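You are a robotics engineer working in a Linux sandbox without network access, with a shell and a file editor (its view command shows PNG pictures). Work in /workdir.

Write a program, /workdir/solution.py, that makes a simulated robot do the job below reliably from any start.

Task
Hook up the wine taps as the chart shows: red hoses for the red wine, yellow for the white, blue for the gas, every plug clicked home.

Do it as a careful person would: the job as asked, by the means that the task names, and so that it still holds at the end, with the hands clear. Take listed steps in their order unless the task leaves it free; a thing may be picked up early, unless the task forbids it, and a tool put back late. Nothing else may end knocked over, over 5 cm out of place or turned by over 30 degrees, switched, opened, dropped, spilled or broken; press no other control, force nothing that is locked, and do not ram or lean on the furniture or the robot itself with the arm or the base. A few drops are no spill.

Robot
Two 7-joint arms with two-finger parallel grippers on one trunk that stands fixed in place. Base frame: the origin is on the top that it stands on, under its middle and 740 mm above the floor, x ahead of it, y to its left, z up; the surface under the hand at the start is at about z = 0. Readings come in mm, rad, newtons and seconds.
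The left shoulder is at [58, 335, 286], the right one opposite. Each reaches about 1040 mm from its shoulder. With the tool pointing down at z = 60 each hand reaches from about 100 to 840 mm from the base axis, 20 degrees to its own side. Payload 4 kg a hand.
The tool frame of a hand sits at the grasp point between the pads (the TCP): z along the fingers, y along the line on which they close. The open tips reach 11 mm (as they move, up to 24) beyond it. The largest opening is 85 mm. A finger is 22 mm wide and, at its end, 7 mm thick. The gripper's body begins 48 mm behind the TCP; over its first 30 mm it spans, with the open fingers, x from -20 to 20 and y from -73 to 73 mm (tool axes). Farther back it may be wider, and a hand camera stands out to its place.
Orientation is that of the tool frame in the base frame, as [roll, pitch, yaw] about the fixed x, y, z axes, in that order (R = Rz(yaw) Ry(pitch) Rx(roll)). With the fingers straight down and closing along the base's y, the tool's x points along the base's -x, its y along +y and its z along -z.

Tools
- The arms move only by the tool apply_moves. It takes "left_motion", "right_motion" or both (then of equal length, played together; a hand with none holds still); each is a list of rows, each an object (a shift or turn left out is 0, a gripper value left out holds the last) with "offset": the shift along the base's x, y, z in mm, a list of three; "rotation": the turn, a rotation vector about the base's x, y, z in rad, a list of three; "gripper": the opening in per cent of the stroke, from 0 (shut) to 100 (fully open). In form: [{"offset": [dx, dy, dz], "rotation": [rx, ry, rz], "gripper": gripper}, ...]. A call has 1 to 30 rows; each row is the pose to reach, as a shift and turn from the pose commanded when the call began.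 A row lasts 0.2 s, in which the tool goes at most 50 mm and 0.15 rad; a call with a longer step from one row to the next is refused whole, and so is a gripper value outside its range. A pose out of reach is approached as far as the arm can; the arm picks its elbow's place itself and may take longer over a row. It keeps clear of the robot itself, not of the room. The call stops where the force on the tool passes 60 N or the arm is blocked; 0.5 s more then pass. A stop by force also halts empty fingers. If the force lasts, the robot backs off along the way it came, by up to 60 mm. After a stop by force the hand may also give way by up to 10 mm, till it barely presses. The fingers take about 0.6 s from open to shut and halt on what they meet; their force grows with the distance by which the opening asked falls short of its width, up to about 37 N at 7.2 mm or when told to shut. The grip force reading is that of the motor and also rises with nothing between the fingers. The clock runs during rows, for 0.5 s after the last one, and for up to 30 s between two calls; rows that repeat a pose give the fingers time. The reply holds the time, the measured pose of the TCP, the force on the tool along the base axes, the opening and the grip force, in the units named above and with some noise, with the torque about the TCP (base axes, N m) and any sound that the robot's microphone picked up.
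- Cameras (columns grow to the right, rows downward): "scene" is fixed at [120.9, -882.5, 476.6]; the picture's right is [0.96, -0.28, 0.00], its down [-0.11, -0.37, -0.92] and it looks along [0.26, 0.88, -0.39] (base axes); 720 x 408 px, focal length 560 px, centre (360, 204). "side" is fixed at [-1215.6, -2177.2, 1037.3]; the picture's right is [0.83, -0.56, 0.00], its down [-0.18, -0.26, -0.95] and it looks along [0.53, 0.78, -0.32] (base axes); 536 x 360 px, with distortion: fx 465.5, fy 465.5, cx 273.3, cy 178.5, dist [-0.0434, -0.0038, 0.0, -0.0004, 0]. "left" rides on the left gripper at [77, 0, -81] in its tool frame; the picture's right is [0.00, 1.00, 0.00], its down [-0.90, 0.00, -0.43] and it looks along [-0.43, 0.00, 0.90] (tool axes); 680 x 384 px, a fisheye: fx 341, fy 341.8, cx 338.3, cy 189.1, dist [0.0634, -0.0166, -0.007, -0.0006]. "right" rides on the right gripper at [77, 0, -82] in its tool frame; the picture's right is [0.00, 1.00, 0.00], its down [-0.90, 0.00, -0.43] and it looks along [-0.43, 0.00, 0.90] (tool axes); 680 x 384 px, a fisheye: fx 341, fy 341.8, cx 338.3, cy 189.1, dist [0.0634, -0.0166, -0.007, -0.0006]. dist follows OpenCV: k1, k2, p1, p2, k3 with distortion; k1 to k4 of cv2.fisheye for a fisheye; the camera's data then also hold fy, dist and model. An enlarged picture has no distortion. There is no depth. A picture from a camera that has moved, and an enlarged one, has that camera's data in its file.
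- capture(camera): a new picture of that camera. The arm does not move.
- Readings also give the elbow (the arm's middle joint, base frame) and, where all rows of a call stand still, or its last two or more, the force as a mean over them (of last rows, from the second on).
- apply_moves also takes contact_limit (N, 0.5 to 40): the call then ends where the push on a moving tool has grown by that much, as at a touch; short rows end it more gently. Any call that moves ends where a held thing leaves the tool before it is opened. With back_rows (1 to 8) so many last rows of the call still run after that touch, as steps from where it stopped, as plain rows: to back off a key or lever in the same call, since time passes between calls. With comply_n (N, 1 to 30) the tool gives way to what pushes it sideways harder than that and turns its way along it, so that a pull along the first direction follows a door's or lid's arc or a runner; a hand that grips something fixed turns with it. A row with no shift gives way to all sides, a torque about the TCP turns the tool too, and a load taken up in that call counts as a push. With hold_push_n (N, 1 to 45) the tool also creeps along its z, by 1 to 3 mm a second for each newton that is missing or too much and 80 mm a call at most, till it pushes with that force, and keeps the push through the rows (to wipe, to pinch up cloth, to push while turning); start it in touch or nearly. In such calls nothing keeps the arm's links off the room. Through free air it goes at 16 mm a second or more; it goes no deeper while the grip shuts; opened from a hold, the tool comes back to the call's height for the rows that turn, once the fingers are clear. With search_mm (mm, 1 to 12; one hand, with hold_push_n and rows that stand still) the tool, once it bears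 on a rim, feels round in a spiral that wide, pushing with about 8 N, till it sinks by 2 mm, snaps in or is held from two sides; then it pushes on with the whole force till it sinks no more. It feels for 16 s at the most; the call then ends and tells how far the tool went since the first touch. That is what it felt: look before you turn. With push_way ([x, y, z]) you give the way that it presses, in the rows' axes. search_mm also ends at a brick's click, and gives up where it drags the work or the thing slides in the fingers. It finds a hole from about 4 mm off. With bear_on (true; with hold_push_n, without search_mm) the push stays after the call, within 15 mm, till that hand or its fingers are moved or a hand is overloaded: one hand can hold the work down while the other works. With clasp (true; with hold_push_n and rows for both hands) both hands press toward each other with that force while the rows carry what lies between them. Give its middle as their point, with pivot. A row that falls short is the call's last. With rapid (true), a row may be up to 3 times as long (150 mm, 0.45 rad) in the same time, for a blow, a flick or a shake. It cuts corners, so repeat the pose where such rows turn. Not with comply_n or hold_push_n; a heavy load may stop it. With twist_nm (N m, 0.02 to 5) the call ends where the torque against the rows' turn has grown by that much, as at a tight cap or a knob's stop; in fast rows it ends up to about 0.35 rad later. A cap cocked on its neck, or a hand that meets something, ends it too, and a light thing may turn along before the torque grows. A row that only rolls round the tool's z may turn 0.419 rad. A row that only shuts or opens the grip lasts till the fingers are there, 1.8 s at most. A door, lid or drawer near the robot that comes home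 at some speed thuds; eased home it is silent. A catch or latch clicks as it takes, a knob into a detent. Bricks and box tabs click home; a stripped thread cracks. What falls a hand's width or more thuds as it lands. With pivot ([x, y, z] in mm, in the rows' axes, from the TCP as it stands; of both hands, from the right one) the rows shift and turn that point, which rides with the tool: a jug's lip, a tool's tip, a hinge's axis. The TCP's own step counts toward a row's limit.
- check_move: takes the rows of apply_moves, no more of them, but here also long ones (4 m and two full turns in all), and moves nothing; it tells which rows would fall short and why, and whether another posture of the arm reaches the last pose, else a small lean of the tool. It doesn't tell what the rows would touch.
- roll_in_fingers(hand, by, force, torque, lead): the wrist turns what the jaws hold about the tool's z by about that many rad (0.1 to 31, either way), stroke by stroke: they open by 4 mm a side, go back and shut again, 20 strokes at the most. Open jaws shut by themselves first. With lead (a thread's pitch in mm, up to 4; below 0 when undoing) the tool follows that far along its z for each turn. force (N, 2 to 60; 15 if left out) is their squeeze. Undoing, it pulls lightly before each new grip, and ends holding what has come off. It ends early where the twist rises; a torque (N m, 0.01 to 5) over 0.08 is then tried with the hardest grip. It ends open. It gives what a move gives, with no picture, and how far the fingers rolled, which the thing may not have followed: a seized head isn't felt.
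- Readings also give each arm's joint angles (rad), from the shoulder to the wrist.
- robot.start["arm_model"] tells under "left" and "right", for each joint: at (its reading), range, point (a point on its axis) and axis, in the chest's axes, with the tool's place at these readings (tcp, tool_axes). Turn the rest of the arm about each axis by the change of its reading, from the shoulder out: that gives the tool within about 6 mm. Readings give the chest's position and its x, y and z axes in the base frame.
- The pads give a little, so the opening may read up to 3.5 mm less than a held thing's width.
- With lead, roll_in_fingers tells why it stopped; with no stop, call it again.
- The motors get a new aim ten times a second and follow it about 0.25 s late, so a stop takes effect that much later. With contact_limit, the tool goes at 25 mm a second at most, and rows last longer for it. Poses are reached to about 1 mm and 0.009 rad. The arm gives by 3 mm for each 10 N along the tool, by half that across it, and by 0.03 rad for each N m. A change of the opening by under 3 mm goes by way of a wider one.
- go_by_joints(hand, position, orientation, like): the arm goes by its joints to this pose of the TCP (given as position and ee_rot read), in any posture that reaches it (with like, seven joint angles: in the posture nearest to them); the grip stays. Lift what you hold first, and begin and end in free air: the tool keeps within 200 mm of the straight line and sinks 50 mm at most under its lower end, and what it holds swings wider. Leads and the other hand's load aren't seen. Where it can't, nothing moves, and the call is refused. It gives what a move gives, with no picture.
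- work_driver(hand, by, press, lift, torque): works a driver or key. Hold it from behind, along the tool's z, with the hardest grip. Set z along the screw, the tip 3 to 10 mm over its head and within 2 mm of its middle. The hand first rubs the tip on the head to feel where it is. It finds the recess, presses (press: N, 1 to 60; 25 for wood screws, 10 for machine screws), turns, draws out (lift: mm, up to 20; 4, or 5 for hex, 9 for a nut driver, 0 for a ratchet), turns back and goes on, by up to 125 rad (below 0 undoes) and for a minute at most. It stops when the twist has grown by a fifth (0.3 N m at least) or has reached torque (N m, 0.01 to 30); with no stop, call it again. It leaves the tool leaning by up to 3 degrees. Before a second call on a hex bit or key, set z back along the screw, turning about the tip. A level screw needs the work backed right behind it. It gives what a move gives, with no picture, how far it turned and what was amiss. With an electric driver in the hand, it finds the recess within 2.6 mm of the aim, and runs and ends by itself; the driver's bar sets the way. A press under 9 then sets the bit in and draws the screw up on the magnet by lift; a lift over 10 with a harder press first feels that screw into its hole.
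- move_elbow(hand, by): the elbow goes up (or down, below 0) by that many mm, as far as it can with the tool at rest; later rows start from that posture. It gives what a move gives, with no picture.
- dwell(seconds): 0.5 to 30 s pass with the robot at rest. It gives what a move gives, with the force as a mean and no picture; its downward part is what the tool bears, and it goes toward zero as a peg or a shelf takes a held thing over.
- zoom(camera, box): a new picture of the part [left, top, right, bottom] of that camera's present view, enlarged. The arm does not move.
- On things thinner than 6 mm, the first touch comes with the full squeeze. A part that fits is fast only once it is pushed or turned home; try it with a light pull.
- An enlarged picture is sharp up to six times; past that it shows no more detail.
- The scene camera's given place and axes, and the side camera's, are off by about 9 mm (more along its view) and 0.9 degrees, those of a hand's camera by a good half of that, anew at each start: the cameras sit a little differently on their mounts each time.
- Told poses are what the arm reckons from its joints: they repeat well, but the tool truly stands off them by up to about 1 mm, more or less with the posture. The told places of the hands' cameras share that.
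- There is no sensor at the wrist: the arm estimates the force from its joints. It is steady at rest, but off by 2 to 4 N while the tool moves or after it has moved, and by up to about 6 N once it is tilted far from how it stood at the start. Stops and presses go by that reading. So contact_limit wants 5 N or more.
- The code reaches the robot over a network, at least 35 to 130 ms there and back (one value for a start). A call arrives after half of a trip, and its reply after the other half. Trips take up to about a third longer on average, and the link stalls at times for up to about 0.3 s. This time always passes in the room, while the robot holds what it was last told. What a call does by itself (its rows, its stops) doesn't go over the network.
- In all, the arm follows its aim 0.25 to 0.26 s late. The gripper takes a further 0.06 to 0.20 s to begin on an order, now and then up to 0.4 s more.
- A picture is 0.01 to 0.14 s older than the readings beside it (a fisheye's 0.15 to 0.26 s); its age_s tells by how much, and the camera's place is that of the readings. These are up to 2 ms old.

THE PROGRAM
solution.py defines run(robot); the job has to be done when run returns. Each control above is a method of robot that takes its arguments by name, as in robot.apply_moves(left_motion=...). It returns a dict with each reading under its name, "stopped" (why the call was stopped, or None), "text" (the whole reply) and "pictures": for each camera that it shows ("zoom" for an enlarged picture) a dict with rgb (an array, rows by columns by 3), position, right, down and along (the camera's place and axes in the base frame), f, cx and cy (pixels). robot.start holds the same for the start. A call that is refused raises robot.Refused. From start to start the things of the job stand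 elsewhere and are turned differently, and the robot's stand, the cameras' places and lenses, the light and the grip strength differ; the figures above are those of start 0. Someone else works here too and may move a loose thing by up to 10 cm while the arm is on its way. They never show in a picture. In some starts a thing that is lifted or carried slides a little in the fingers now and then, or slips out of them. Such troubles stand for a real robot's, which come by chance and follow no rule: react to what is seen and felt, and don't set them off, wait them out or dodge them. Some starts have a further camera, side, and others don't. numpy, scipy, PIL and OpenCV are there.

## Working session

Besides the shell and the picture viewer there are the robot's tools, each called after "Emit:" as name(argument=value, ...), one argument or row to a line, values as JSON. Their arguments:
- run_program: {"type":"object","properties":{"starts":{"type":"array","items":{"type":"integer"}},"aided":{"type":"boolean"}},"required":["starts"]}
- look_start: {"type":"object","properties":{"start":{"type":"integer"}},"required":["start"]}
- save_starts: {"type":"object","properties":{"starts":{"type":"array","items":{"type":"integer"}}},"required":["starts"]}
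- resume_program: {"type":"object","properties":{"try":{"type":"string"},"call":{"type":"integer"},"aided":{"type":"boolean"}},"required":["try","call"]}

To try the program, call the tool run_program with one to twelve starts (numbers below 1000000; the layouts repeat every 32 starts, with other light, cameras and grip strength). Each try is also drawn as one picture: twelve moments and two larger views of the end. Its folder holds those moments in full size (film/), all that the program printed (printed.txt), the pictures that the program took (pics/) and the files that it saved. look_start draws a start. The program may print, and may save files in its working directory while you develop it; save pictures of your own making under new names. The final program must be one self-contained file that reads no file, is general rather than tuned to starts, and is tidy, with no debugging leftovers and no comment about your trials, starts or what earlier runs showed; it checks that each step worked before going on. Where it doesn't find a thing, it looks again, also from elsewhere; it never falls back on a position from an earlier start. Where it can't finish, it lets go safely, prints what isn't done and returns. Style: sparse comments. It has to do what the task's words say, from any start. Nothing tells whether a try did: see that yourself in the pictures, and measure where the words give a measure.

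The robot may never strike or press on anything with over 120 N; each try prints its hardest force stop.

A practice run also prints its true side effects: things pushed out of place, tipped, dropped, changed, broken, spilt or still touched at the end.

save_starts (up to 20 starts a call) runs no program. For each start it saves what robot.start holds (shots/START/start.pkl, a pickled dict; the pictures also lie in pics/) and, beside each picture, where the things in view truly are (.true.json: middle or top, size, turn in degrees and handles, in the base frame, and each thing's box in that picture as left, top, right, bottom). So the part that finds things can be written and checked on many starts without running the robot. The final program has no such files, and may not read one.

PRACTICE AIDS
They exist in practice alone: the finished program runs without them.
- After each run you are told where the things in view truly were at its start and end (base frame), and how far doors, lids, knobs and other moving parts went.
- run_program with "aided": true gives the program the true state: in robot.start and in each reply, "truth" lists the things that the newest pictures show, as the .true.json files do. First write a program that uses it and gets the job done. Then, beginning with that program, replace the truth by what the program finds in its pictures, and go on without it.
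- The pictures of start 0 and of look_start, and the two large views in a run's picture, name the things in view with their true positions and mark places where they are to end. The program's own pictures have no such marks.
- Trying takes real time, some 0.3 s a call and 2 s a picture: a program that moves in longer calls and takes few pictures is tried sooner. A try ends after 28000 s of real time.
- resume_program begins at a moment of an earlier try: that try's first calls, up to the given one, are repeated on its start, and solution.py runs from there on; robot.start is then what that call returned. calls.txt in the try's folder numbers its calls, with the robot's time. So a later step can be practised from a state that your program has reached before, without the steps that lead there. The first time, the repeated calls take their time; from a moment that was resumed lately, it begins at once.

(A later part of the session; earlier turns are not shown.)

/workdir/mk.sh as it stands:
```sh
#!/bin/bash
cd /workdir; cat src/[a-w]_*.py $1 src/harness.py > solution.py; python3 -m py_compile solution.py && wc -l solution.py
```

```bash
cd /workdir; cat src/h_job.py src/harness.py
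```

```text
# ---------------------------------------------------------------- the job

class Job:
    def __init__(self, robot):
        self.arms = Arms(robot)
        self.bench = Bench([Socket('', np.array([370.0, 0, SOCKET_Z]))])
        self.sockets = []
        self.active = None
        self.parked, self.calibrated = set(), set()
        self.attempts, self.shifted, self.unseen, self.way_out = [], [], [], []
        self.in_doubt = True

    def prepare(self):
        for hand in SIDE:
            if hand not in self.parked:
                p, R = self.arms.pose(hand)
                self.arms.try_move(hand, (np.array([290, p[1], 430.0]), R))
        for hand in SIDE:
            if hand not in self.parked:
                self.arms.swing_to(hand, park_pose(hand))
                self.parked.add(hand)
        for hand in ('right', 'left'):
            if hand not in self.calibrated:
                self.use(hand)
                self.calibrate()
            if not self.sockets[0].partner:
                self.consult_chart()

    def rise(self):
        """Lift the empty hand out from among the hoses; a taut one clings to a finger until it is given slack."""
        arms, hand = self.arms, self.active
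        way_out, self.way_out = self.way_out, []
        if way_out:
            arms.try_move(hand, *way_out, step=10, contact_limit=12)
        for attempt in range(7):
            start = arms.aim[hand]
            above = shifted(start, [-6, 0, max(30, 90 - start[0][2])])
            if start[0][2] > 250 or not arms.try_move(hand, above, self.bench.perch(hand, above), step=25,
                                                      contact_limit=8):
                return
            pull = np.array(arms.readings[hand + '_contact_force']) * [1, 1, 0]
            dbg('CAUGHT', arms.look(hand) and pull)
            arms.try_move(hand, above, start, step=25, contact_limit=12)
            slack = shifted(start, 25 * pull / max(np.linalg.norm(pull), 1.0))
            if self.bench.is_clear([slack]):
                arms.try_move(hand, slack, step=10, contact_limit=8)
            arms.grip(hand, (40, 10, 60)[attempt % 3])
        arms.move(hand, above, self.bench.perch(hand, above), step=25, contact_limit=25)

    def park(self):
        if self.active:
            self.rise()
            self.arms.swing_to(self.active, park_pose(self.active))
            self.active = None

    def use(self, hand):
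        if hand != self.active:
            self.park()
            self.active = hand
        self.rise()

    def go(self, where):
        """Take the empty hand to a pose high above the table."""
        self.use(self.active or 'right')
        if all(np.allclose(a, b) for a, b in zip(self.arms.aim[self.active], where)):
            return
        if self.arms.width(self.active) < STROKE - 3:
            self.arms.grip(self.active, STROKE)
        if strain(self.active, [self.arms.aim[self.active], where]) < 1 and self.arms.is_upright(self.active):
            if not self.arms.try_move(self.active, where, step=50):
                return
        self.arms.swing_to(self.active, where)

    def calibrate(self):
        """Sight the sockets from many sides, which gives their places and the camera's true mount."""
        arms, hand, side = self.arms, self.active, SIDE[self.active]
        sightings = []
        stations = [(200, 300, 10), (0, 300, 10), (-200, 300, 10), (330, 300, 5), (-180, 260, 20), (100, 260, 20)]
        for k, (y, z, tilt) in enumerate(stations):
            self.go(pose(255, y * side, z, 0, tilt))
            sightings += sight_rings(arms.look(hand))
            sockets = adjust(sightings)[1] if sightings else []
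            if len(sockets) >= (5 if self.sockets else sum(SOCKETS.values())) and k > 0:
                break
        if not sockets:
            raise Setback('no socket was found')
        x = np.median([s.centre[0] for s in sockets])
        self.go(pose(x - 110, -20 * side, 280, 0, 10))
        for back, y, z, yaw, tilt in ((105, -20, 175, 0, 25), (100, -10, 140, -25, 20), (100, -50, 140, 25, 20),
                                      (70, -20, 140, 0, 0), (115, -40, 125, 0, 40)):
            arms.move(hand, pose(x - back, y * side, z, yaw * side, tilt))
            sightings += sight_rings(arms.look(hand))
        mount, sockets, error = adjust(sightings)
        dbg('calibrated', hand, mount, round(error, 2), ' '.join(f'{k.colour[0]}{k.centre[:2]}' for k in sockets))
        if error > 0.6:
            raise Setback('the sightings of the sockets do not agree')
        arms.mount[hand] = mount
        if not self.sockets:
            if any(sum(s.colour == colour for s in sockets) != count for colour, count in SOCKETS.items()):
                raise Setback('not all sockets were found')
            for socket in sockets[:2]:
                socket.on_box = True
            self.sockets, self.bench = sockets, Bench(sockets)
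        self.calibrated.add(hand)

    def consult_chart(self):
        middle = np.median([s.centre for s in self.sockets], axis=0)
        for aside, z in ((20, 380), (70, 400), (-20, 350), (110, 380), (0, 430)):
            self.go(pose(self.bench.face - 110, middle[1] + aside, z, 0, 35))
            view = self.arms.look(self.active, middle + [220, 20, 135], 460)
            pairs = read_chart(view, [s.colour for s in self.sockets])
            if pairs:
                for i, j in pairs:
                    self.sockets[i].partner, self.sockets[j].partner = self.sockets[j], self.sockets[i]
                return
        raise Setback('the chart could not be read')

    def stations(self, aside=0):
        """Three places across the table, each with a heading that spares the wrist; the nearest comes first."""
        side, here = SIDE[self.active], self.arms.aim[self.active][0][1]
        ys = np.array([250, 25, -200]) + aside
        stations = [(side * y, side * max(0, y - 200) / 4) for y in ys]
        return stations if side * here > ys[1] else stations[::-1]

    def overview(self, afresh):
        """Look over the table; afresh counts the tries that came to nothing and varies the places."""
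        tops = []
        for back, (y, yaw) in zip((110, 170, 110), self.stations((0, 25, -25, 50)[afresh % 4])):
            self.go(pose(self.bench.face - back, y, 285 + 20 * (afresh % 3), yaw, -13))
            view = self.arms.look(self.active)
            tops.append(Top(view, (240, view.p[1]), np.array([230, 480])))
        for socket in self.sockets:
            if socket.on_box and not socket.filled:
                self.refind(socket, min(tops, key=lambda top: abs(top.view.p[1] - socket.centre[1])).view)
        self.bench.survey(tops)

    def inspect(self):
        """Look at every socket: which are empty, how the boxes stand, and which plugs stick out."""
        self.arms.heard.clear()
        self.unseen, proud = list(self.sockets), []
        for back, aside in ((130, 0), (100, 40)):
            stations = self.stations(aside)
            for y, yaw in stations:
                for socket in list(self.unseen):
                    if y != min((other for other, _ in stations), key=lambda other: abs(other - socket.centre[1])):
                        continue
                    self.go(pose(self.bench.face - back, y, 270, yaw, 5))
                    view = self.arms.look(self.active, socket.plug().centre, 80)
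                    out = sticks_out(view, socket)
                    dbg('inspect', self.sockets.index(socket), socket.filled, out)
                    if out is None and not self.shows_empty(socket, view):
                        continue
                    self.unseen.remove(socket)
                    socket.filled = out is not None and out < 3 + 2 * socket.on_box
                    if out is not None and not socket.filled:
                        proud.append(socket.plug(out))
        self.in_doubt = False
        return proud

    def shows_empty(self, socket, view):
        if socket.on_box:
            return self.refind(socket, self.arms.look(self.active)) and self.measure_box(socket)
        return self.refind(socket, view)

    def refind(self, socket, view):
        """Whether the socket's ring shows round its hole; a box may have been moved, and is then placed anew."""
        reach = 130 if socket.on_box else 8
        steps = np.arange(-reach, reach, 1.5)
        for spot in spot_rings(view, socket.centre[0] + steps, socket.centre[1] + steps):
            ring, share = fit_ring(view, spot)
            nearest = min((s for s in self.sockets if s.colour == ring.colour),
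                          key=lambda s: np.linalg.norm(s.centre - ring.centre) + 1e3 * (s is not socket and s.on_box))
            if ring.colour == socket.colour and share > 0.6 and (
                    nearest is socket or np.linalg.norm(nearest.centre - ring.centre) > 25):
                if socket.on_box and np.linalg.norm(ring.centre - socket.centre) > 8:
                    dbg('MOVED', socket.centre, ring.centre)
                    socket.centre = ring.centre
                return True
        return False

    def measure_box(self, socket):
        """Place a box's socket anew, and take its heading if the whole ring shows; returns whether it was seen."""
        view = self.arms.look(self.active, socket.centre, 70)
        ring, share = fit_ring(view, socket, free_yaw=True)
        dbg('ring', self.sockets.index(socket), ring.centre - socket.centre, round(ring.yaw, 1), round(share, 2))
        if share < 0.9:
            ring, share = fit_ring(view, socket)
            dbg('part', ring.centre - socket.centre, round(ring.yaw, 1), round(share, 2))
        if share > 0.4:
            socket.centre, socket.yaw = ring.centre, ring.yaw
        return share > 0.4

    def tried(self, plug):
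        return sum(colour == plug.colour and np.linalg.norm(centre - plug.centre) < 20
                   for colour, centre in self.attempts)

    def options(self):
        """What could be done next, with its cost: a plug to connect, coming from so far aside, or one to shift."""
        bench = self.bench
        choices = list(bench.choices())
        asides = {plug: bench.side_step(plug, bench.obstacles(plug)) for plug, _ in choices}
        stuck = [plug for plug, aside in asides.items() if aside is None and self.shifted.count(plug.colour) > 1]
        for (plug, socket), hindrance in zip(choices, bench.hindrances(choices)):
            aside, tried, shifts = asides[plug], self.tried(plug), self.shifted.count(plug.colour)
            if any(other.colour != plug.colour and touches(plug, other.centre[None], 28) for other in stuck):
                hindrance = min(hindrance, -150)
            cost = hindrance + 60 * tried - 15 * socket.on_box + np.linalg.norm(plug.centre - socket.centre) / 20
            if aside is None:
                trouble = 400 + crowding(bench.obstacles(plug), plug.centre, plug.yaw, BODY_OPENING) / 4
            else:
                trouble = 1.5 * np.linalg.norm(aside) + 130 * (tried % 3 == 2)
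            trouble += 400 * (plug.doubtful and socket.partner.filled)
            dbg('choice', plug.colour[0], plug.centre.round(), self.sockets.index(socket), round(cost), round(trouble), aside, plug.covered is not None and len(plug.covered), plug.doubtful)
            yield cost + trouble, plug, socket, np.zeros(3) if aside is None else aside
            yield cost + 120 + 70 * np.clip(shifts - 1, 0, 5), plug, socket, None

    def next_step(self):
        """Connect the handiest plug, or else free one that cannot be picked up where it lies."""
        for _, plug, socket, aside in sorted(self.options(), key=lambda option: option[0]):
            if aside is not None:
                ways = self.bench.ways_to_connect(plug, socket, aside, self.active, 4)
                if ways:
                    self.shifted.clear()
                    return self.connect(plug, socket, aside, ways)
            else:
                shifts = self.bench.shifts(plug, socket, self.active, 25 + 15 * (self.shifted.count(plug.colour) % 6))
                shifts = list(itertools.islice(shifts, 1 + self.tried(plug) % 4))
                if shifts:
                    self.shifted.append(plug.colour)
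                    return self.shift(plug, *shifts[-1])
        self.in_doubt = True
        raise Setback('no plug that could go in next was found')

    def line_up(self, plug, ways):
        self.attempts.append((plug.colour, plug.centre))
        for way in ways:
            self.use(way.hand)
            self.arms.swing_to(way.hand, way.path[0], way.swivel)
            dbg('way', way.hand, way.tilt, way.roll, way.swivel, round(way.cost, 2))
            if self.arms.can_follow(way.hand, way.path[1:]):
                return way
        raise Setback('no arm reaches')

    def look_closely(self, plug, way):
        views = []
        for where in way.path[1:3]:
            self.arms.move(way.hand, where, opening=BODY_OPENING)
            views.append(self.arms.look(way.hand, plug.centre, 100))
        found, share = fit_plug(views, plug)
        dbg('fit', plug.centre, round(plug.yaw), '->', found and (found.centre, round(found.yaw, 1), round(found.pitch, 1)), round(share, 2))
        if share < 0.35 or np.linalg.norm((found.centre - plug.centre)[:2]) > 25:
            raise Setback('the plug is not where it was')
        return found

    def take(self, hand, grasp, opening, aside=np.zeros(3)):
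        arms = self.arms
        if aside.any():
            arms.move(hand, shifted(grasp, aside + 55 * UP), shifted(grasp, aside + 18 * UP), step=15)
            self.way_out = [shifted(grasp, 20 * UP), shifted(grasp, aside + 20 * UP)]
            stopped = arms.try_move(hand, shifted(grasp, 18 * UP), step=4, contact_limit=9)
            dbg('aside', arms.look(hand) and arms.readings[hand + '_contact_force'], stopped)
            if stopped:
                raise Setback('what hangs over the plug does not give way')
        arms.settle(hand, shifted(grasp, 18 * UP))
        arms.try_move(hand, grasp, step=5, contact_limit=9)
        dbg('down', round(arms.pose(hand)[0][2] - grasp[0][2], 1))
        if arms.pose(hand)[0][2] - grasp[0][2] > 4:
            raise Setback('the fingers came down on something')
        least, most = (15, 18.6) if opening == BODY_OPENING else (3, 11.5)
        if not least < arms.grip(hand, 0) < most:
            dbg('width', arms.width(hand))
            arms.grip(hand, opening)
            raise Setback('the fingers did not close on the right thing')

    def carry(self, hand, *poses):
        stopped = self.arms.try_move(hand, *poses, step=25, contact_limit=10)
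        if self.arms.width(hand) < 14:
            raise Setback('the plug slipped out of the fingers')
        if stopped:
            raise Setback(stopped)

    def shift(self, plug, spot, ways):
        dbg('SHIFT', plug.colour, plug.centre, spot, ways[0].path[-1][0] - ways[0].path[3][0])
        way = self.line_up(plug, ways)
        arms, hand, grasp = self.arms, way.hand, way.path[3]
        opening = BODY_OPENING if spot is None else HOSE_OPENING
        if spot is None:
            grasp = grasp_pose(self.look_closely(plug, way), way.tilt)
        else:
            arms.move(hand, *way.path[1:3], opening=opening)
            grasp = shifted(grasp, hose_offset(arms.look(hand, spot, 100), plug.colour, spot, grasp[1][:, 1]))
        self.take(hand, grasp, opening)
        try:
            arms.try_move(hand, *way.path[4:], step=10, contact_limit=7)
        finally:
            arms.grip(hand, opening + 6)
            self.way_out = [shifted(arms.aim[hand], 20 * UP), shifted(grasp, 22 * UP)]

    def connect(self, plug, socket, aside, ways):
        dbg('CONNECT', plug.colour, plug.centre, self.sockets.index(socket), aside)
        way = self.line_up(plug, ways)
        arms, hand = self.arms, way.hand
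        plug = self.look_closely(plug, way)
        grasp = grasp_pose(plug, way.tilt)
        self.take(hand, grasp, BODY_OPENING, aside)
        hold, lift = Hold(arms.pose(hand), plug), self.bench.lift(grasp, aside)
        hold.offset[1] = 0.0
        try:
            dbg(arms.look(hand, plug.centre, 60) and 'held')
            self.carry(hand, *lift)
            self.insert(hand, hold, socket, way.roll)
            self.way_out = []
        except Setback:
            self.in_doubt = True
            if arms.width(hand) > 3:
                below = [where for where in lift[::-1] if where[0][2] < arms.aim[hand][0][2] + 30]
                arms.try_move(hand, *below, shifted(grasp, 4 * UP), step=25, contact_limit=10)
            raise
        finally:
            arms.grip(hand, BODY_OPENING + 6)

    def insert(self, hand, hold, socket, roll):
        arms = self.arms
        self.carry(hand, self.bench.lookout(hold, socket, roll))
        if socket.on_box and not self.measure_box(socket):
            raise Setback('the box is not where it was')
        before = hold.pose(socket.plug(30), roll)
        self.carry(hand, before)
        # The push makes the wrist give and the plug's nose dip, so the nose starts a little high.
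        for pitch, raised in ((2.5, -0.5), (7.5, -1), (-2.5, -1), (2.5, 4), (2.5, -5)):
            arms.settle(hand, shifted(hold.pose(socket.plug(17, pitch), roll), raised * UP))
            dbg(arms.look(hand, socket.plug(17).centre, 60) and 'aimed')
            if self.push_home(hand, hold, socket):
                return
            arms.try_move(hand, shifted(arms.aim[hand], -18 * socket.axis), before, step=8)
            if arms.width(hand) < 15:
                break
        raise Setback('the plug did not click home')

    def push_home(self, hand, hold, socket):
        """Feel for the hole and push till the plug clicks; if the feeling ends inside the hole, push on plainly."""
        arms = self.arms
        for search in ({'search_mm': 6}, {}):
            reply = arms.play(hand, [{}] * 5, hold_push_n=20, push_way=socket.axis.tolist(), **search)
            arms.aim[hand] = p, R = arms.pose(hand)
            along, across, _ = (p + R @ hold.offset - socket.plug().centre) @ turn(2, socket.yaw)
            socket.filled = any(line.startswith('heard') and 'snap' in line for line in reply['text'].splitlines())
            dbg('pushed', p + R @ hold.offset - socket.plug().centre, socket.filled)
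            if socket.filled or reply['stopped'] or along < -6:
                break
        if socket.filled:
            felt = socket.centre + turn(2, socket.yaw) @ [along - 1, across, 0]
            self.trim_aim(across)
            if socket.on_box:
                socket.centre = felt
        return socket.filled

    def trim_aim(self, miss):
        """Average away how far beside their sockets, as the cameras place them, the plugs go in."""
        trim = np.clip(miss, -2.5, 2.5) / sum(s.filled for s in self.sockets)
        for socket in self.sockets:
            socket.centre = socket.centre + [0, trim, 0]
        for mount in self.arms.mount.values():
            mount[0] += trim

    def press_in(self, plug):
        """Push home a plug that sticks out of its socket."""
        dbg('PRESS', plug.colour, plug.centre)
        self.in_doubt = True
        options = [(abs(tilt - 25) / 40, tilt, 0) for tilt in range(0, 36, 5)]
        way = self.line_up(plug, self.bench.easiest(
            lambda hand, tilt, _: self.bench.approach(hand, grasp_pose(plug, tilt)), options, self.active, 4))
        self.arms.move(way.hand, *way.path[1:3], opening=BODY_OPENING)
        self.take(way.hand, way.path[3], BODY_OPENING)
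        try:
            self.push_home(way.hand, Hold(way.path[3], plug), plug.socket)
        finally:
            self.arms.grip(way.hand, BODY_OPENING + 6)

    def advance(self, afresh):
        """Do the next thing that is open; returns whether all plugs were seen to be home."""
        self.prepare()
        if self.in_doubt or all(s.filled for s in self.sockets) or any('pop' in sound for sound in self.arms.heard):
            proud = [plug for plug in self.inspect() if self.tried(plug) < 3]
            if proud:
                self.press_in(proud[0])
            if proud or all(s.filled for s in self.sockets):
                return not proud
        self.overview(afresh)
        if not any('pop' in sound for sound in self.arms.heard):
            self.next_step()
        return False

    def work(self):
        setbacks = 0
        for _ in range(70):
            try:
                if self.advance(setbacks):
                    return
                setbacks = 0
            except Setback as setback:
                print('Setback:', setback)
                dbg('SETBACK', setback)
                setbacks += 1
                if setbacks > 10:
                    return

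    def stand_clear(self):
        for _ in range(3):
            try:
                return self.park()
            except Setback as setback:
                print('Setback:', setback)

    def report(self):
        if not self.sockets:
            return 'Not done: the sockets were not found, and no hose is connected.'
        empty = [f'{s.colour} socket {k} from the left' for k, s in enumerate(self.sockets, 1) if not s.filled]
        if empty:
            return 'Not done: no plug is home in ' + ', '.join(empty) + '.'
        if self.unseen:
            return f'Done, but {len(self.unseen)} of the plugs were only heard, not seen, to be home.'
        return 'Done: every plug clicked home as the chart shows.'


def run(robot):
    job = Job(robot)
    try:
        job.work()
    finally:
        job.stand_clear()
        print(job.report())


# ======== development harness
_run = run
def run(robot):
    import sys, json, time, traceback, pickle
    out = sys.stdout
    sys.stdout = open('log.txt', 'w', buffering=1)
    np.set_printoptions(precision=1, suppress=True, linewidth=200)
    calls = open('calls_full.txt', 'w', buffering=1)
    class Spy:
        start = robot.start; Refused = robot.Refused; n = 0; clock = 0
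        def __getattr__(self, name):
            def f(**kw):
                Spy.n += 1
                try: r = getattr(robot, name)(**kw)
                except robot.Refused as e:
                    print(f'  [{Spy.n}] REFUSED {name} {e}'); raise
                h = kw.get('hand') or kw.get('camera') or ('left' if 'left_motion' in kw else 'right' if 'right_motion' in kw else None)
                Spy.clock = r.get('clock', Spy.clock)
                notes = [l for l in r['text'].split('\n') if not l.startswith(('left_', 'right_', 'chest', 'clock', 'left joints', 'right joints', 'head', 'taken', 'every row')) and 'f, cx and cy' not in l]
                s = f'[{Spy.n}] t={Spy.clock} {name} {h} ' + ' '.join(f'{k}={v}' for k, v in kw.items() if k in ('contact_limit', 'hold_push_n', 'search_mm', 'box'))
                if h and h + '_position' in r:
                    s += f" p={r[h+'_position']} rpy={r[h+'_ee_rot']} F={r[h+'_contact_force']} w={r[h+'_grip_width']} g={r[h+'_grasp_force']} q={r[h+'_joint angles']}"
                calls.write(s + ' ' + ' | '.join(notes) + '\n')
                if notes: print(f'  [{Spy.n}] t={Spy.clock}', name, ' | '.join(n[:130] for n in notes))
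                if r.get('pictures'):
                    pic = list(r['pictures'].values())[0]
                    job = JOB[0] if JOB else None
                    cv2.imwrite(f'p{Spy.n:04d}.png', pic['rgb'][:, :, ::-1])
                    pickle.dump(dict(pic={k: v for k, v in pic.items() if k != 'rgb'}, hand=h, truth=r.get('truth'), tag=sys._getframe(3).f_code.co_name,
                                     mount=job.arms.mount[h].copy(), pose=job.arms.pose(h), width=job.arms.width(h),
                                     sockets=[(s.colour, s.centre, s.yaw, s.filled) for s in job.sockets]), open(f'p{Spy.n:04d}.pkl', 'wb'))
                    Spy.truth = r.get('truth')
                return r
            return f
    JOB = []
    init = Job.__init__
    def spy_init(self, *a):
        st = globals().get('RESUME')
        if st:
            start = dict(robot.dwell(seconds=0.5)); now = dict(start); start['pictures'] = {}
            for h, d in st['hands'].items():
                start['pictures'][h] = dict(d['pic'], rgb=np.zeros((384, 680, 3), np.uint8)); start[h + '_position'] = d['p']; start[h + '_ee_rot'] = d['rpy']
            Spy.start = start
        init(self, *a); JOB.append(self)
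        if st:
            A = self.arms; A.readings.update(now); A.aim = {h: A.pose(h) for h in SIDE}; A.mount = {h: np.array(d['mount']) for h, d in st['hands'].items()}
            S = self.sockets = [Socket(c, np.array(p), y, k < 2, None, f) for k, (c, p, y, f) in enumerate(st['sockets'])]
            for i, k in [(0, 2), (1, 3), (4, 7), (5, 8), (6, 9)]: S[i].partner, S[k].partner = S[k], S[i]
            self.bench = Bench(S); self.active = st['active']; self.parked = set(SIDE); self.calibrated = set(SIDE)
    Job.__init__ = spy_init
    globals()['SPY'] = Spy
    t0 = time.time(); c0 = time.process_time()
    try:
        _run(Spy())
    except Exception:
        traceback.print_exc(file=sys.stdout); traceback.print_exc(file=out)
    print('END real', round(time.time() - t0), 'cpu', round(time.process_time() - c0), 'calls', Spy.n, 'clock', Spy.clock)
    sys.stdout = out
    lines = open('log.txt').read().split('\n')
    print('\n'.join(l[:150] for l in lines if l.startswith(('Done', 'Not done', 'END'))))
def dbg(*a):
    print(f'  [{SPY.n}]', *a)
```

```bash
cd /workdir; ./mk.sh; cp -r src src_022
```

```text
1575 solution.py
```

Emit:
run_program(
  starts=[153,154,136,139,140,146,133,137,155,157,130,131],
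)

```text
start 153: the program ran to its end; ended at 1008 s after 564 calls; force stops 0; side effects: none; picture: runs/022_start153/film.png
truly, at the start (base frame, mm): red hose middle [221.0, 440.0, 4.0]; red plug middle [328.0, 500.0, 9.0], turned -85.0 degrees; red plug middle [337.0, 400.0, 9.0], turned -85.0 degrees; yellow hose middle [248.0, 320.0, 4.0]; yellow plug middle [370.0, 328.0, 9.0], turned -110.0 degrees; yellow plug middle [335.0, 234.0, 9.0], turned -110.0 degrees; red hose middle [244.0, 88.0, 4.0]; red plug middle [330.0, 174.0, 9.0], turned -72.0 degrees; red plug middle [370.0, 74.0, 9.0], turned -74.0 degrees; yellow hose middle [163.0, 74.0, 6.0]; yellow plug middle [281.0, 103.0, 9.0], turned -99.0 degrees; yellow plug middle [268.0, 23.0, 9.0], turned -90.0 degrees; blue hose middle [231.0, -217.0, 4.0]; blue plug middle [344.0, -127.0, 9.0], turned -88.0 degrees; blue plug middle [352.0, -297.0, 9.0], turned -88.0 degrees; red wine box middle [498.0, 435.0, 110.0], turned -90.0 degrees
truly, at the end (base frame, mm): red hose middle [305.0, 321.0, 31.0]; red plug middle [404.0, 435.0, 45.0], turned -90.0 degrees; red plug middle [404.0, 205.0, 45.0], turned -91.0 degrees; yellow hose middle [297.0, 237.0, 26.0]; yellow plug middle [404.0, 320.0, 45.0], turned -90.0 degrees; yellow plug middle [404.0, 155.0, 45.0], turned -90.0 degrees; red hose middle [303.0, -2.0, 26.0]; red plug middle [404.0, 105.0, 45.0], turned -90.0 degrees; red plug middle [404.0, -108.0, 45.0], turned -90.0 degrees; yellow hose middle [304.0, -58.0, 29.0]; yellow plug middle [404.0, 55.0, 45.0], turned -89.0 degrees; yellow plug middle [404.0, -172.0, 45.0], turned -90.0 degrees; blue hose middle [306.0, -143.0, 32.0]; blue plug middle [404.0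, 5.0, 45.0], turned -89.0 degrees; blue plug middle [404.0, -290.0, 45.0], turned -91.0 degrees
Done: every plug clicked home as the chart shows.
END real 1203 cpu 88 calls 564 clock 1007.8

start 154: the program ran to its end; ended at 958 s after 526 calls; force stops 0; side effects: none; picture: runs/022_start154/film.png
truly, at the start (base frame, mm): red hose middle [243.0, 437.0, 4.0]; red plug middle [363.0, 460.0, 9.0], turned -103.0 degrees; red plug middle [340.0, 363.0, 9.0], turned -103.0 degrees; yellow hose middle [228.0, 152.0, 4.0]; yellow plug middle [348.0, 182.0, 9.0], turned -100.0 degrees; yellow plug middle [329.0, 83.0, 9.0], turned -100.0 degrees; red hose middle [211.0, 85.0, 5.0]; red plug middle [324.0, 125.0, 8.0], turned -94.0 degrees; red plug middle [321.0, 41.0, 9.0], turned -87.0 degrees; yellow hose middle [210.0, -118.0, 4.0]; yellow plug middle [297.0, -32.0, 9.0], turned -70.0 degrees; yellow plug middle [332.0, -126.0, 9.0], turned -70.0 degrees; blue hose middle [239.0, -268.0, 4.0]; blue plug middle [355.0, -182.0, 9.0], turned -90.0 degrees; blue plug middle [356.0, -352.0, 9.0], turned -90.0 degrees; red wine box middle [498.0, 385.0, 110.0], turned -90.0 degrees
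truly, at the end (base frame, mm): red hose middle [305.0, 270.0, 31.0]; red plug middle [404.0, 384.0, 45.0], turned -89.0 degrees; red plug middle [404.0, 155.0, 45.0], turned -91.0 degrees; yellow hose middle [298.0, 188.0, 26.0]; yellow plug middle [405.0, 270.0, 45.0], turned -90.0 degrees; yellow plug middle [404.0, 105.0, 45.0], turned -90.0 degrees; red hose middle [302.0, -53.0, 30.0]; red plug middle [404.0, 55.0, 45.0], turned -89.0 degrees; red plug middle [404.0, -158.0, 45.0], turned -90.0 degrees; yellow hose middle [304.0, -108.0, 27.0]; yellow plug middle [404.0, 5.0, 45.0], turned -89.0 degrees; yellow plug middle [404.0, -222.0, 45.0], turned -91.0 degrees; blue hose middle [308.0, -192.0, 25.0]; blue plug middle [404.0, -45.0, 45.0], turned -89.0 degrees; blue plug middle [404.0, -340.0, 45.0], turned -90.0 degrees
Done: every plug clicked home as the chart shows.
END real 1129 cpu 84 calls 526 clock 957.5

start 136: the program ran to its end; ended at 1015 s after 588 calls; force stops 0; side effects: none; picture: runs/022_start136/film.png
truly, at the start (base frame, mm): red hose middle [230.0, 404.0, 4.0]; red plug middle [338.0, 460.0, 9.0], turned -87.0 degrees; red plug middle [344.0, 360.0, 9.0], turned -87.0 degrees; yellow hose middle [246.0, 167.0, 4.0]; yellow plug middle [356.0, 217.0, 9.0], turned -89.0 degrees; yellow plug middle [359.0, 125.0, 9.0], turned -87.0 degrees; red hose middle [250.0, 220.0, 5.0]; red plug middle [361.0, 258.0, 8.0], turned -94.0 degrees; red plug middle [360.0, 197.0, 9.0], turned -77.0 degrees; yellow hose middle [195.0, -60.0, 4.0]; yellow plug middle [289.0, 18.0, 9.0], turned -74.0 degrees; yellow plug middle [316.0, -78.0, 9.0], turned -74.0 degrees; blue hose middle [231.0, -308.0, 4.0]; blue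 plug middle [301.0, -181.0, 9.0], turned -65.0 degrees; blue plug middle [374.0, -335.0, 9.0], turned -65.0 degrees; white wine box middle [498.0, 320.0, 110.0], turned -90.0 degrees
truly, at the end (base frame, mm): red hose middle [303.0, 318.0, 32.0]; red plug middle [400.0, 439.0, 45.0], turned -82.0 degrees; red plug middle [404.0, 205.0, 45.0], turned -91.0 degrees; yellow hose middle [298.0, 239.0, 26.0]; yellow plug middle [405.0, 320.0, 45.0], turned -90.0 degrees; yellow plug middle [404.0, 155.0, 45.0], turned -91.0 degrees; red hose middle [303.0, -4.0, 26.0]; red plug middle [404.0, 105.0, 45.0], turned -90.0 degrees; red plug middle [404.0, -108.0, 45.0], turned -90.0 degrees; yellow hose middle [304.0, -58.0, 29.0]; yellow plug middle [404.0, 55.0, 45.0], turned -89.0 degrees; yellow plug middle [404.0, -172.0, 45.0], turned -91.0 degrees; blue hose middle [306.0, -142.0, 32.0]; blue plug middle [404.0, 4.0, 45.0], turned -89.0 degrees; blue plug middle [404.0, -290.0, 45.0], turned -91.0 degrees
Done: every plug clicked home as the chart shows.
END real 1245 cpu 66 calls 588 clock 1015.1

start 139: the program ran to its end; ended at 949 s after 569 calls; force stops 0; side effects: none; picture: runs/022_start139/film.png
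truly, at the start (base frame, mm): red hose middle [196.0, 95.0, 5.0]; red plug middle [299.0, 165.0, 9.0], turned -77.0 degrees; red plug middle [310.0, 73.0, 8.0], turned -75.0 degrees; yellow hose middle [221.0, 74.0, 5.0]; yellow plug middle [345.0, 111.0, 9.0], turned -96.0 degrees; yellow plug middle [316.0, -6.0, 9.0], turned -105.0 degrees; red hose middle [198.0, -21.0, 6.0]; red plug middle [312.0, -25.0, 9.0], turned -118.0 degrees; red plug middle [287.0, -108.0, 9.0], turned -113.0 degrees; yellow hose middle [208.0, -281.0, 4.0]; yellow plug middle [289.0, -190.0, 9.0], turned -65.0 degrees; yellow plug middle [326.0, -273.0, 9.0], turned -60.0 degrees; blue hose middle [184.0, -418.0, 5.0]; blue plug middle [316.0, -406.0, 9.0], turned -119.0 degrees; blue plug middle [274.0, -504.0, 9.0], turned -95.0 degrees; white wine box middle [497.0, 120.0, 110.0], turned -90.0 degrees
truly, at the end (base frame, mm): red hose middle [305.0, 120.0, 30.0]; red plug middle [405.0, 235.0, 45.0], turned -89.0 degrees; red plug middle [404.0, 5.0, 45.0], turned -91.0 degrees; yellow hose middle [297.0, 38.0, 25.0]; yellow plug middle [404.0, 120.0, 45.0], turned -90.0 degrees; yellow plug middle [404.0, -45.0, 45.0], turned -90.0 degrees; red hose middle [356.0, -254.0, 40.0]; red plug middle [404.0, -97.0, 45.0], turned -85.0 degrees; red plug middle [403.0, -310.0, 45.0], turned -85.0 degrees; yellow hose middle [303.0, -256.0, 28.0]; yellow plug middle [404.0, -145.0, 45.0], turned -89.0 degrees; yellow plug middle [404.0, -370.0, 45.0], turned -95.0 degrees; blue hose middle [306.0, -342.0, 33.0]; blue plug middle [404.0, -195.0, 45.0], turned -89.0 degrees; blue plug middle [404.0, -490.0, 45.0], turned -91.0 degrees
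Done: every plug clicked home as the chart shows.
END real 1194 cpu 57 calls 569 clock 949.4

start 140: the program ran to its end; ended at 1066 s after 638 calls; force stops 0; side effects: none; picture: runs/022_start140/film.png
truly, at the start (base frame, mm): red hose middle [213.0, 210.0, 4.0]; red plug middle [327.0, 257.0, 9.0], turned -92.0 degrees; red plug middle [323.0, 157.0, 9.0], turned -92.0 degrees; yellow hose middle [209.0, 52.0, 4.0]; yellow plug middle [315.0, 114.0, 9.0], turned -84.0 degrees; yellow plug middle [326.0, 15.0, 9.0], turned -84.0 degrees; red hose middle [256.0, -89.0, 4.0]; red plug middle [372.0, -46.0, 9.0], turned -94.0 degrees; red plug middle [363.0, -147.0, 9.0], turned -92.0 degrees; yellow hose middle [179.0, -98.0, 6.0]; yellow plug middle [295.0, -116.0, 9.0], turned -123.0 degrees; yellow plug middle [260.0, -187.0, 9.0], turned -115.0 degrees; blue hose middle [231.0, -434.0, 4.0]; blue plug middle [333.0, -332.0, 9.0], turned -81.0 degrees; blue plug middle [360.0, -499.0, 9.0], turned -81.0 degrees; white wine box middle [493.0, 102.0, 110.0], turned -90.0 degrees
truly, at the end (base frame, mm): red hose middle [305.0, 120.0, 31.0]; red plug middle [404.0, 235.0, 45.0], turned -89.0 degrees; red plug middle [404.0, 5.0, 45.0], turned -91.0 degrees; yellow hose middle [294.0, 19.0, 25.0]; yellow plug middle [403.0, 89.0, 45.0], turned -85.0 degrees; yellow plug middle [404.0, -45.0, 45.0], turned -90.0 degrees; red hose middle [302.0, -202.0, 29.0]; red plug middle [404.0, -95.0, 45.0], turned -90.0 degrees; red plug middle [404.0, -308.0, 45.0], turned -90.0 degrees; yellow hose middle [304.0, -260.0, 28.0]; yellow plug middle [404.0, -146.0, 45.0], turned -89.0 degrees; yellow plug middle [404.0, -372.0,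 45.0], turned -90.0 degrees; blue hose middle [307.0, -343.0, 28.0]; blue plug middle [404.0, -195.0, 45.0], turned -89.0 degrees; blue plug middle [404.0, -490.0, 45.0], turned -91.0 degrees
Done: every plug clicked home as the chart shows.
END real 1354 cpu 67 calls 638 clock 1065.8

start 146: the program ran to its end; ended at 857 s after 501 calls; force stops 0; side effects: none; picture: runs/022_start146/film.png
truly, at the start (base frame, mm): red hose middle [182.0, 81.0, 6.0]; red plug middle [246.0, 179.0, 8.0], turned -59.0 degrees; red plug middle [301.0, 110.0, 9.0], turned -54.0 degrees; yellow hose middle [215.0, 104.0, 7.0]; yellow plug middle [347.0, 139.0, 9.0], turned -96.0 degrees; yellow plug middle [296.0, 9.0, 8.0], turned -112.0 degrees; red hose middle [209.0, -98.0, 4.0]; red plug middle [318.0, -42.0, 9.0], turned -87.0 degrees; red plug middle [324.0, -142.0, 9.0], turned -87.0 degrees; yellow hose middle [192.0, -253.0, 4.0]; yellow plug middle [299.0, -193.0, 9.0], turned -85.0 degrees; yellow plug middle [308.0, -293.0, 9.0], turned -85.0 degrees; blue hose middle [176.0, -439.0, 4.0]; blue plug middle [286.0, -346.0, 9.0], turned -86.0 degrees; blue plug middle [299.0, -515.0, 9.0], turned -86.0 degrees; white wine box middle [494.0, 115.0, 110.0], turned -88.0 degrees
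truly, at the end (base frame, mm): red hose middle [306.0, 121.0, 31.0]; red plug middle [404.0, 238.0, 45.0], turned -88.0 degrees; red plug middle [404.0, 5.0, 45.0], turned -90.0 degrees; yellow hose middle [295.0, 33.0, 24.0]; yellow plug middle [400.0, 112.0, 45.0], turned -88.0 degrees; yellow plug middle [404.0, -45.0, 45.0], turned -90.0 degrees; red hose middle [302.0, -202.0, 30.0]; red plug middle [404.0, -95.0, 45.0], turned -90.0 degrees; red plug middle [404.0, -308.0, 45.0], turned -90.0 degrees; yellow hose middle [306.0, -259.0, 23.0]; yellow plug middle [404.0, -145.0, 45.0], turned -89.0 degrees; yellow plug middle [404.0, -372.0, 45.0], turned -90.0 degrees; blue hose middle [307.0, -343.0, 29.0]; blue plug middle [404.0, -195.0, 45.0], turned -89.0 degrees; blue plug middle [404.0, -490.0, 45.0], turned -91.0 degrees
Done: every plug clicked home as the chart shows.
END real 1109 cpu 47 calls 501 clock 857.3

start 133: the program ran to its end; ended at 913 s after 528 calls; force stops 0; side effects: none; picture: runs/022_start133/film.png
truly, at the start (base frame, mm): red hose middle [228.0, 372.0, 4.0]; red plug middle [350.0, 364.0, 9.0], turned -118.0 degrees; red plug middle [303.0, 275.0, 9.0], turned -118.0 degrees; yellow hose middle [197.0, 113.0, 4.0]; yellow plug middle [264.0, 215.0, 9.0], turned -57.0 degrees; yellow plug middle [318.0, 131.0, 9.0], turned -57.0 degrees; red hose middle [203.0, -29.0, 8.0]; red plug middle [308.0, 15.0, 8.0], turned -88.0 degrees; red plug middle [308.0, -10.0, 9.0], turned -58.0 degrees; yellow hose middle [249.0, -132.0, 4.0]; yellow plug middle [353.0, -77.0, 9.0], turned -88.0 degrees; yellow plug middle [368.0, -174.0, 9.0], turned -87.0 degrees; blue hose middle [147.0, -127.0, 7.0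]; blue plug middle [277.0, -95.0, 9.0], turned -113.0 degrees; blue plug middle [242.0, -226.0, 9.0], turned -100.0 degrees; white wine box middle [487.0, 217.0, 110.0], turned -90.0 degrees
truly, at the end (base frame, mm): red hose middle [305.0, 220.0, 31.0]; red plug middle [404.0, 335.0, 45.0], turned -90.0 degrees; red plug middle [404.0, 105.0, 45.0], turned -91.0 degrees; yellow hose middle [292.0, 135.0, 24.0]; yellow plug middle [393.0, 217.0, 45.0], turned -90.0 degrees; yellow plug middle [404.0, 55.0, 45.0], turned -90.0 degrees; red hose middle [303.0, -104.0, 28.0]; red plug middle [404.0, 5.0, 45.0], turned -90.0 degrees; red plug middle [404.0, -208.0, 45.0], turned -90.0 degrees; yellow hose middle [305.0, -158.0, 26.0]; yellow plug middle [404.0, -45.0, 45.0], turned -89.0 degrees; yellow plug middle [404.0, -272.0, 45.0], turned -91.0 degrees; blue hose middle [306.0, -243.0, 33.0]; blue plug middle [404.0, -96.0, 45.0], turned -89.0 degrees; blue plug middle [404.0, -390.0, 45.0], turned -91.0 degrees
Done: every plug clicked home as the chart shows.
END real 1155 cpu 57 calls 528 clock 912.7

start 137: the program ran to its end; ended at 818 s after 504 calls; force stops 0; side effects: none; picture: runs/022_start137/film.png
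truly, at the start (base frame, mm): red hose middle [215.0, 369.0, 4.0]; red plug middle [329.0, 412.0, 9.0], turned -93.0 degrees; red plug middle [323.0, 312.0, 9.0], turned -93.0 degrees; yellow hose middle [178.0, 190.0, 4.0]; yellow plug middle [294.0, 231.0, 9.0], turned -95.0 degrees; yellow plug middle [286.0, 131.0, 9.0], turned -95.0 degrees; red hose middle [188.0, 47.0, 4.0]; red plug middle [309.0, 62.0, 9.0], turned -107.0 degrees; red plug middle [280.0, -33.0, 9.0], turned -107.0 degrees; yellow hose middle [187.0, -186.0, 6.0]; yellow plug middle [245.0, -70.0, 9.0], turned -49.0 degrees; yellow plug middle [317.0, -186.0, 9.0], turned -67.0 degrees; blue hose middle [117.0, -196.0, 4.0]; blue plug middle [244.0, -138.0, 9.0], turned -103.0 degrees; blue plug middle [221.0, -293.0, 9.0], turned -96.0 degrees; white wine box middle [448.0, 220.0, 110.0], turned -90.0 degrees
truly, at the end (base frame, mm): red hose middle [255.0, 220.0, 34.0]; red plug middle [354.0, 335.0, 45.0], turned -90.0 degrees; red plug middle [354.0, 105.0, 45.0], turned -91.0 degrees; yellow hose middle [248.0, 142.0, 25.0]; yellow plug middle [355.0, 220.0, 45.0], turned -90.0 degrees; yellow plug middle [354.0, 55.0, 45.0], turned -90.0 degrees; red hose middle [252.0, -102.0, 30.0]; red plug middle [354.0, 5.0, 45.0], turned -90.0 degrees; red plug middle [354.0, -208.0, 45.0], turned -90.0 degrees; yellow hose middle [254.0, -159.0, 28.0]; yellow plug middle [354.0, -45.0, 45.0], turned -89.0 degrees; yellow plug middle [354.0, -272.0, 45.0], turned -91.0 degrees; blue hose middle [258.0, -243.0, 28.0]; blue plug middle [354.0, -95.0, 45.0], turned -89.0 degrees; blue plug middle [354.0, -390.0, 45.0], turned -91.0 degrees
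Done: every plug clicked home as the chart shows.
END real 1022 cpu 55 calls 504 clock 818.0

start 155: the program ran to its end; ended at 789 s after 494 calls; force stops 0; side effects: none; picture: runs/022_start155/film.png
truly, at the start (base frame, mm): red hose middle [225.0, 313.0, 4.0]; red plug middle [336.0, 364.0, 9.0], turned -90.0 degrees; red plug middle [337.0, 264.0, 9.0], turned -90.0 degrees; yellow hose middle [236.0, 121.0, 4.0]; yellow plug middle [321.0, 210.0, 9.0], turned -68.0 degrees; yellow plug middle [359.0, 117.0, 9.0], turned -68.0 degrees; red hose middle [235.0, 2.0, 4.0]; red plug middle [341.0, 65.0, 9.0], turned -83.0 degrees; red plug middle [350.0, -31.0, 9.0], turned -81.0 degrees; yellow hose middle [220.0, -147.0, 6.0]; yellow plug middle [336.0, -111.0, 9.0], turned -95.0 degrees; yellow plug middle [326.0, -190.0, 9.0], turned -87.0 degrees; blue hose middle [251.0, -207.0, 4.0]; blue plug middle [373.0, -130.0, 9.0], turned -94.0 degrees; blue plug middle [363.0, -300.0, 9.0], turned -93.0 degrees; white wine box middle [497.0, 220.0, 110.0], turned -90.0 degrees
truly, at the end (base frame, mm): red hose middle [305.0, 220.0, 31.0]; red plug middle [405.0, 335.0, 45.0], turned -90.0 degrees; red plug middle [404.0, 105.0, 45.0], turned -91.0 degrees; yellow hose middle [297.0, 137.0, 24.0]; yellow plug middle [404.0, 218.0, 45.0], turned -89.0 degrees; yellow plug middle [404.0, 55.0, 45.0], turned -90.0 degrees; red hose middle [303.0, -101.0, 25.0]; red plug middle [404.0, 5.0, 45.0], turned -90.0 degrees; red plug middle [404.0, -208.0, 45.0], turned -90.0 degrees; yellow hose middle [304.0, -159.0, 29.0]; yellow plug middle [404.0, -45.0, 45.0], turned -89.0 degrees; yellow plug middle [404.0, -272.0, 45.0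], turned -91.0 degrees; blue hose middle [307.0, -244.0, 29.0]; blue plug middle [404.0, -96.0, 45.0], turned -89.0 degrees; blue plug middle [404.0, -390.0, 45.0], turned -91.0 degrees
Done: every plug clicked home as the chart shows.
END real 1058 cpu 56 calls 494 clock 789.0

start 157: the program ran to its end; ended at 840 s after 525 calls; force stops 0; side effects: none; picture: runs/022_start157/film.png
truly, at the start (base frame, mm): red hose middle [207.0, 327.0, 4.0]; red plug middle [316.0, 381.0, 9.0], turned -87.0 degrees; red plug middle [321.0, 282.0, 9.0], turned -88.0 degrees; yellow hose middle [241.0, 83.0, 4.0]; yellow plug middle [359.0, 117.0, 9.0], turned -98.0 degrees; yellow plug middle [345.0, 18.0, 9.0], turned -99.0 degrees; red hose middle [221.0, 3.0, 6.0]; red plug middle [331.0, 45.0, 9.0], turned -93.0 degrees; red plug middle [335.0, -34.0, 9.0], turned -85.0 degrees; yellow hose middle [238.0, -162.0, 4.0]; yellow plug middle [335.0, -88.0, 9.0], turned -77.0 degrees; yellow plug middle [358.0, -185.0, 9.0], turned -77.0 degrees; blue hose middle [198.0, -340.0, 4.0]; blue plug middle [304.0, -242.0, 9.0], turned -83.0 degrees; blue plug middle [324.0, -411.0, 9.0], turned -83.0 degrees; white wine box middle [498.0, 220.0, 110.0], turned -90.0 degrees
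truly, at the end (base frame, mm): red hose middle [302.0, 217.0, 30.0]; red plug middle [397.0, 339.0, 45.0], turned -83.0 degrees; red plug middle [404.0, 105.0, 45.0], turned -91.0 degrees; yellow hose middle [297.0, 138.0, 25.0]; yellow plug middle [404.0, 220.0, 45.0], turned -90.0 degrees; yellow plug middle [404.0, 55.0, 45.0], turned -90.0 degrees; red hose middle [303.0, -102.0, 26.0]; red plug middle [404.0, 5.0, 45.0], turned -89.0 degrees; red plug middle [404.0, -208.0, 45.0], turned -91.0 degrees; yellow hose middle [306.0, -158.0, 24.0]; yellow plug middle [404.0, -45.0, 45.0], turned -89.0 degrees; yellow plug middle [404.0, -272.0, 45.0], turned -90.0 degrees; blue hose middle [307.0, -243.0, 31.0]; blue plug middle [404.0, -95.0, 45.0], turned -89.0 degrees; blue plug middle [404.0, -390.0, 45.0], turned -90.0 degrees
Done: every plug clicked home as the chart shows.
END real 1042 cpu 55 calls 525 clock 840.1

start 130: the program ran to its end; ended at 779 s after 459 calls; force stops 0; side effects: none; picture: runs/022_start130/film.png
truly, at the start (base frame, mm): red hose middle [220.0, 317.0, 4.0]; red plug middle [329.0, 374.0, 9.0], turned -86.0 degrees; red plug middle [335.0, 274.0, 9.0], turned -86.0 degrees; yellow hose middle [155.0, 114.0, 6.0]; yellow plug middle [272.0, 150.0, 9.0], turned -98.0 degrees; yellow plug middle [259.0, 49.0, 9.0], turned -97.0 degrees; red hose middle [214.0, 16.0, 4.0]; red plug middle [314.0, 88.0, 9.0], turned -80.0 degrees; red plug middle [334.0, -21.0, 9.0], turned -83.0 degrees; yellow hose middle [226.0, -186.0, 4.0]; yellow plug middle [282.0, -77.0, 9.0], turned -52.0 degrees; yellow plug middle [344.0, -156.0, 9.0], turned -51.0 degrees; blue hose middle [212.0, -262.0, 7.0]; blue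 plug middle [339.0, -305.0, 9.0], turned -145.0 degrees; blue plug middle [250.0, -385.0, 9.0], turned -124.0 degrees; red wine box middle [498.0, 335.0, 110.0], turned -90.0 degrees
truly, at the end (base frame, mm): red hose middle [305.0, 220.0, 30.0]; red plug middle [404.0, 335.0, 45.0], turned -90.0 degrees; red plug middle [404.0, 105.0, 45.0], turned -91.0 degrees; yellow hose middle [296.0, 130.0, 25.0]; yellow plug middle [404.0, 205.0, 45.0], turned -89.0 degrees; yellow plug middle [404.0, 55.0, 45.0], turned -90.0 degrees; red hose middle [302.0, -102.0, 30.0]; red plug middle [404.0, 5.0, 45.0], turned -90.0 degrees; red plug middle [404.0, -208.0, 45.0], turned -90.0 degrees; yellow hose middle [305.0, -158.0, 24.0]; yellow plug middle [404.0, -45.0, 45.0], turned -90.0 degrees; yellow plug middle [404.0, -272.0, 45.0], turned -90.0 degrees; blue hose middle [307.0, -242.0, 29.0]; blue plug middle [404.0, -95.0, 45.0], turned -89.0 degrees; blue plug middle [404.0, -390.0, 45.0], turned -91.0 degrees
Done: every plug clicked home as the chart shows.
END real 974 cpu 49 calls 459 clock 778.8

start 131: the program ran to its end; ended at 841 s after 537 calls; force stops 0; side effects: none; picture: runs/022_start131/film.png
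truly, at the start (base frame, mm): red hose middle [227.0, 364.0, 4.0]; red plug middle [348.0, 380.0, 9.0], turned -106.0 degrees; red plug middle [320.0, 284.0, 9.0], turned -106.0 degrees; yellow hose middle [251.0, 94.0, 4.0]; yellow plug middle [369.0, 126.0, 9.0], turned -99.0 degrees; yellow plug middle [353.0, 27.0, 9.0], turned -99.0 degrees; red hose middle [246.0, 23.0, 5.0]; red plug middle [355.0, 74.0, 8.0], turned -89.0 degrees; red plug middle [360.0, -19.0, 9.0], turned -87.0 degrees; yellow hose middle [232.0, -94.0, 4.0]; yellow plug middle [355.0, -92.0, 9.0], turned -113.0 degrees; yellow plug middle [316.0, -184.0, 9.0], turned -113.0 degrees; blue hose middle [224.0, -344.0, 4.0]; blue plug middle [348.0, -269.0, 9.0], turned -95.0 degrees; blue plug middle [334.0, -438.0, 9.0], turned -95.0 degrees; white wine box middle [493.0, 221.0, 110.0], turned -87.0 degrees
truly, at the end (base frame, mm): red hose middle [304.0, 220.0, 30.0]; red plug middle [401.0, 342.0, 45.0], turned -84.0 degrees; red plug middle [404.0, 105.0, 45.0], turned -91.0 degrees; yellow hose middle [295.0, 132.0, 25.0]; yellow plug middle [400.0, 215.0, 45.0], turned -87.0 degrees; yellow plug middle [404.0, 55.0, 45.0], turned -90.0 degrees; red hose middle [302.0, -104.0, 29.0]; red plug middle [404.0, 4.0, 45.0], turned -88.0 degrees; red plug middle [404.0, -208.0, 45.0], turned -90.0 degrees; yellow hose middle [305.0, -155.0, 24.0]; yellow plug middle [404.0, -45.0, 45.0], turned -90.0 degrees; yellow plug middle [404.0, -271.0, 45.0], turned -92.0 degrees; blue hose middle [307.0, -242.0, 28.0]; blue plug middle [404.0, -95.0, 45.0], turned -89.0 degrees; blue plug middle [404.0, -390.0, 45.0], turned -91.0 degrees
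Done: every plug clicked home as the chart shows.
END real 1144 cpu 56 calls 537 clock 840.5
```

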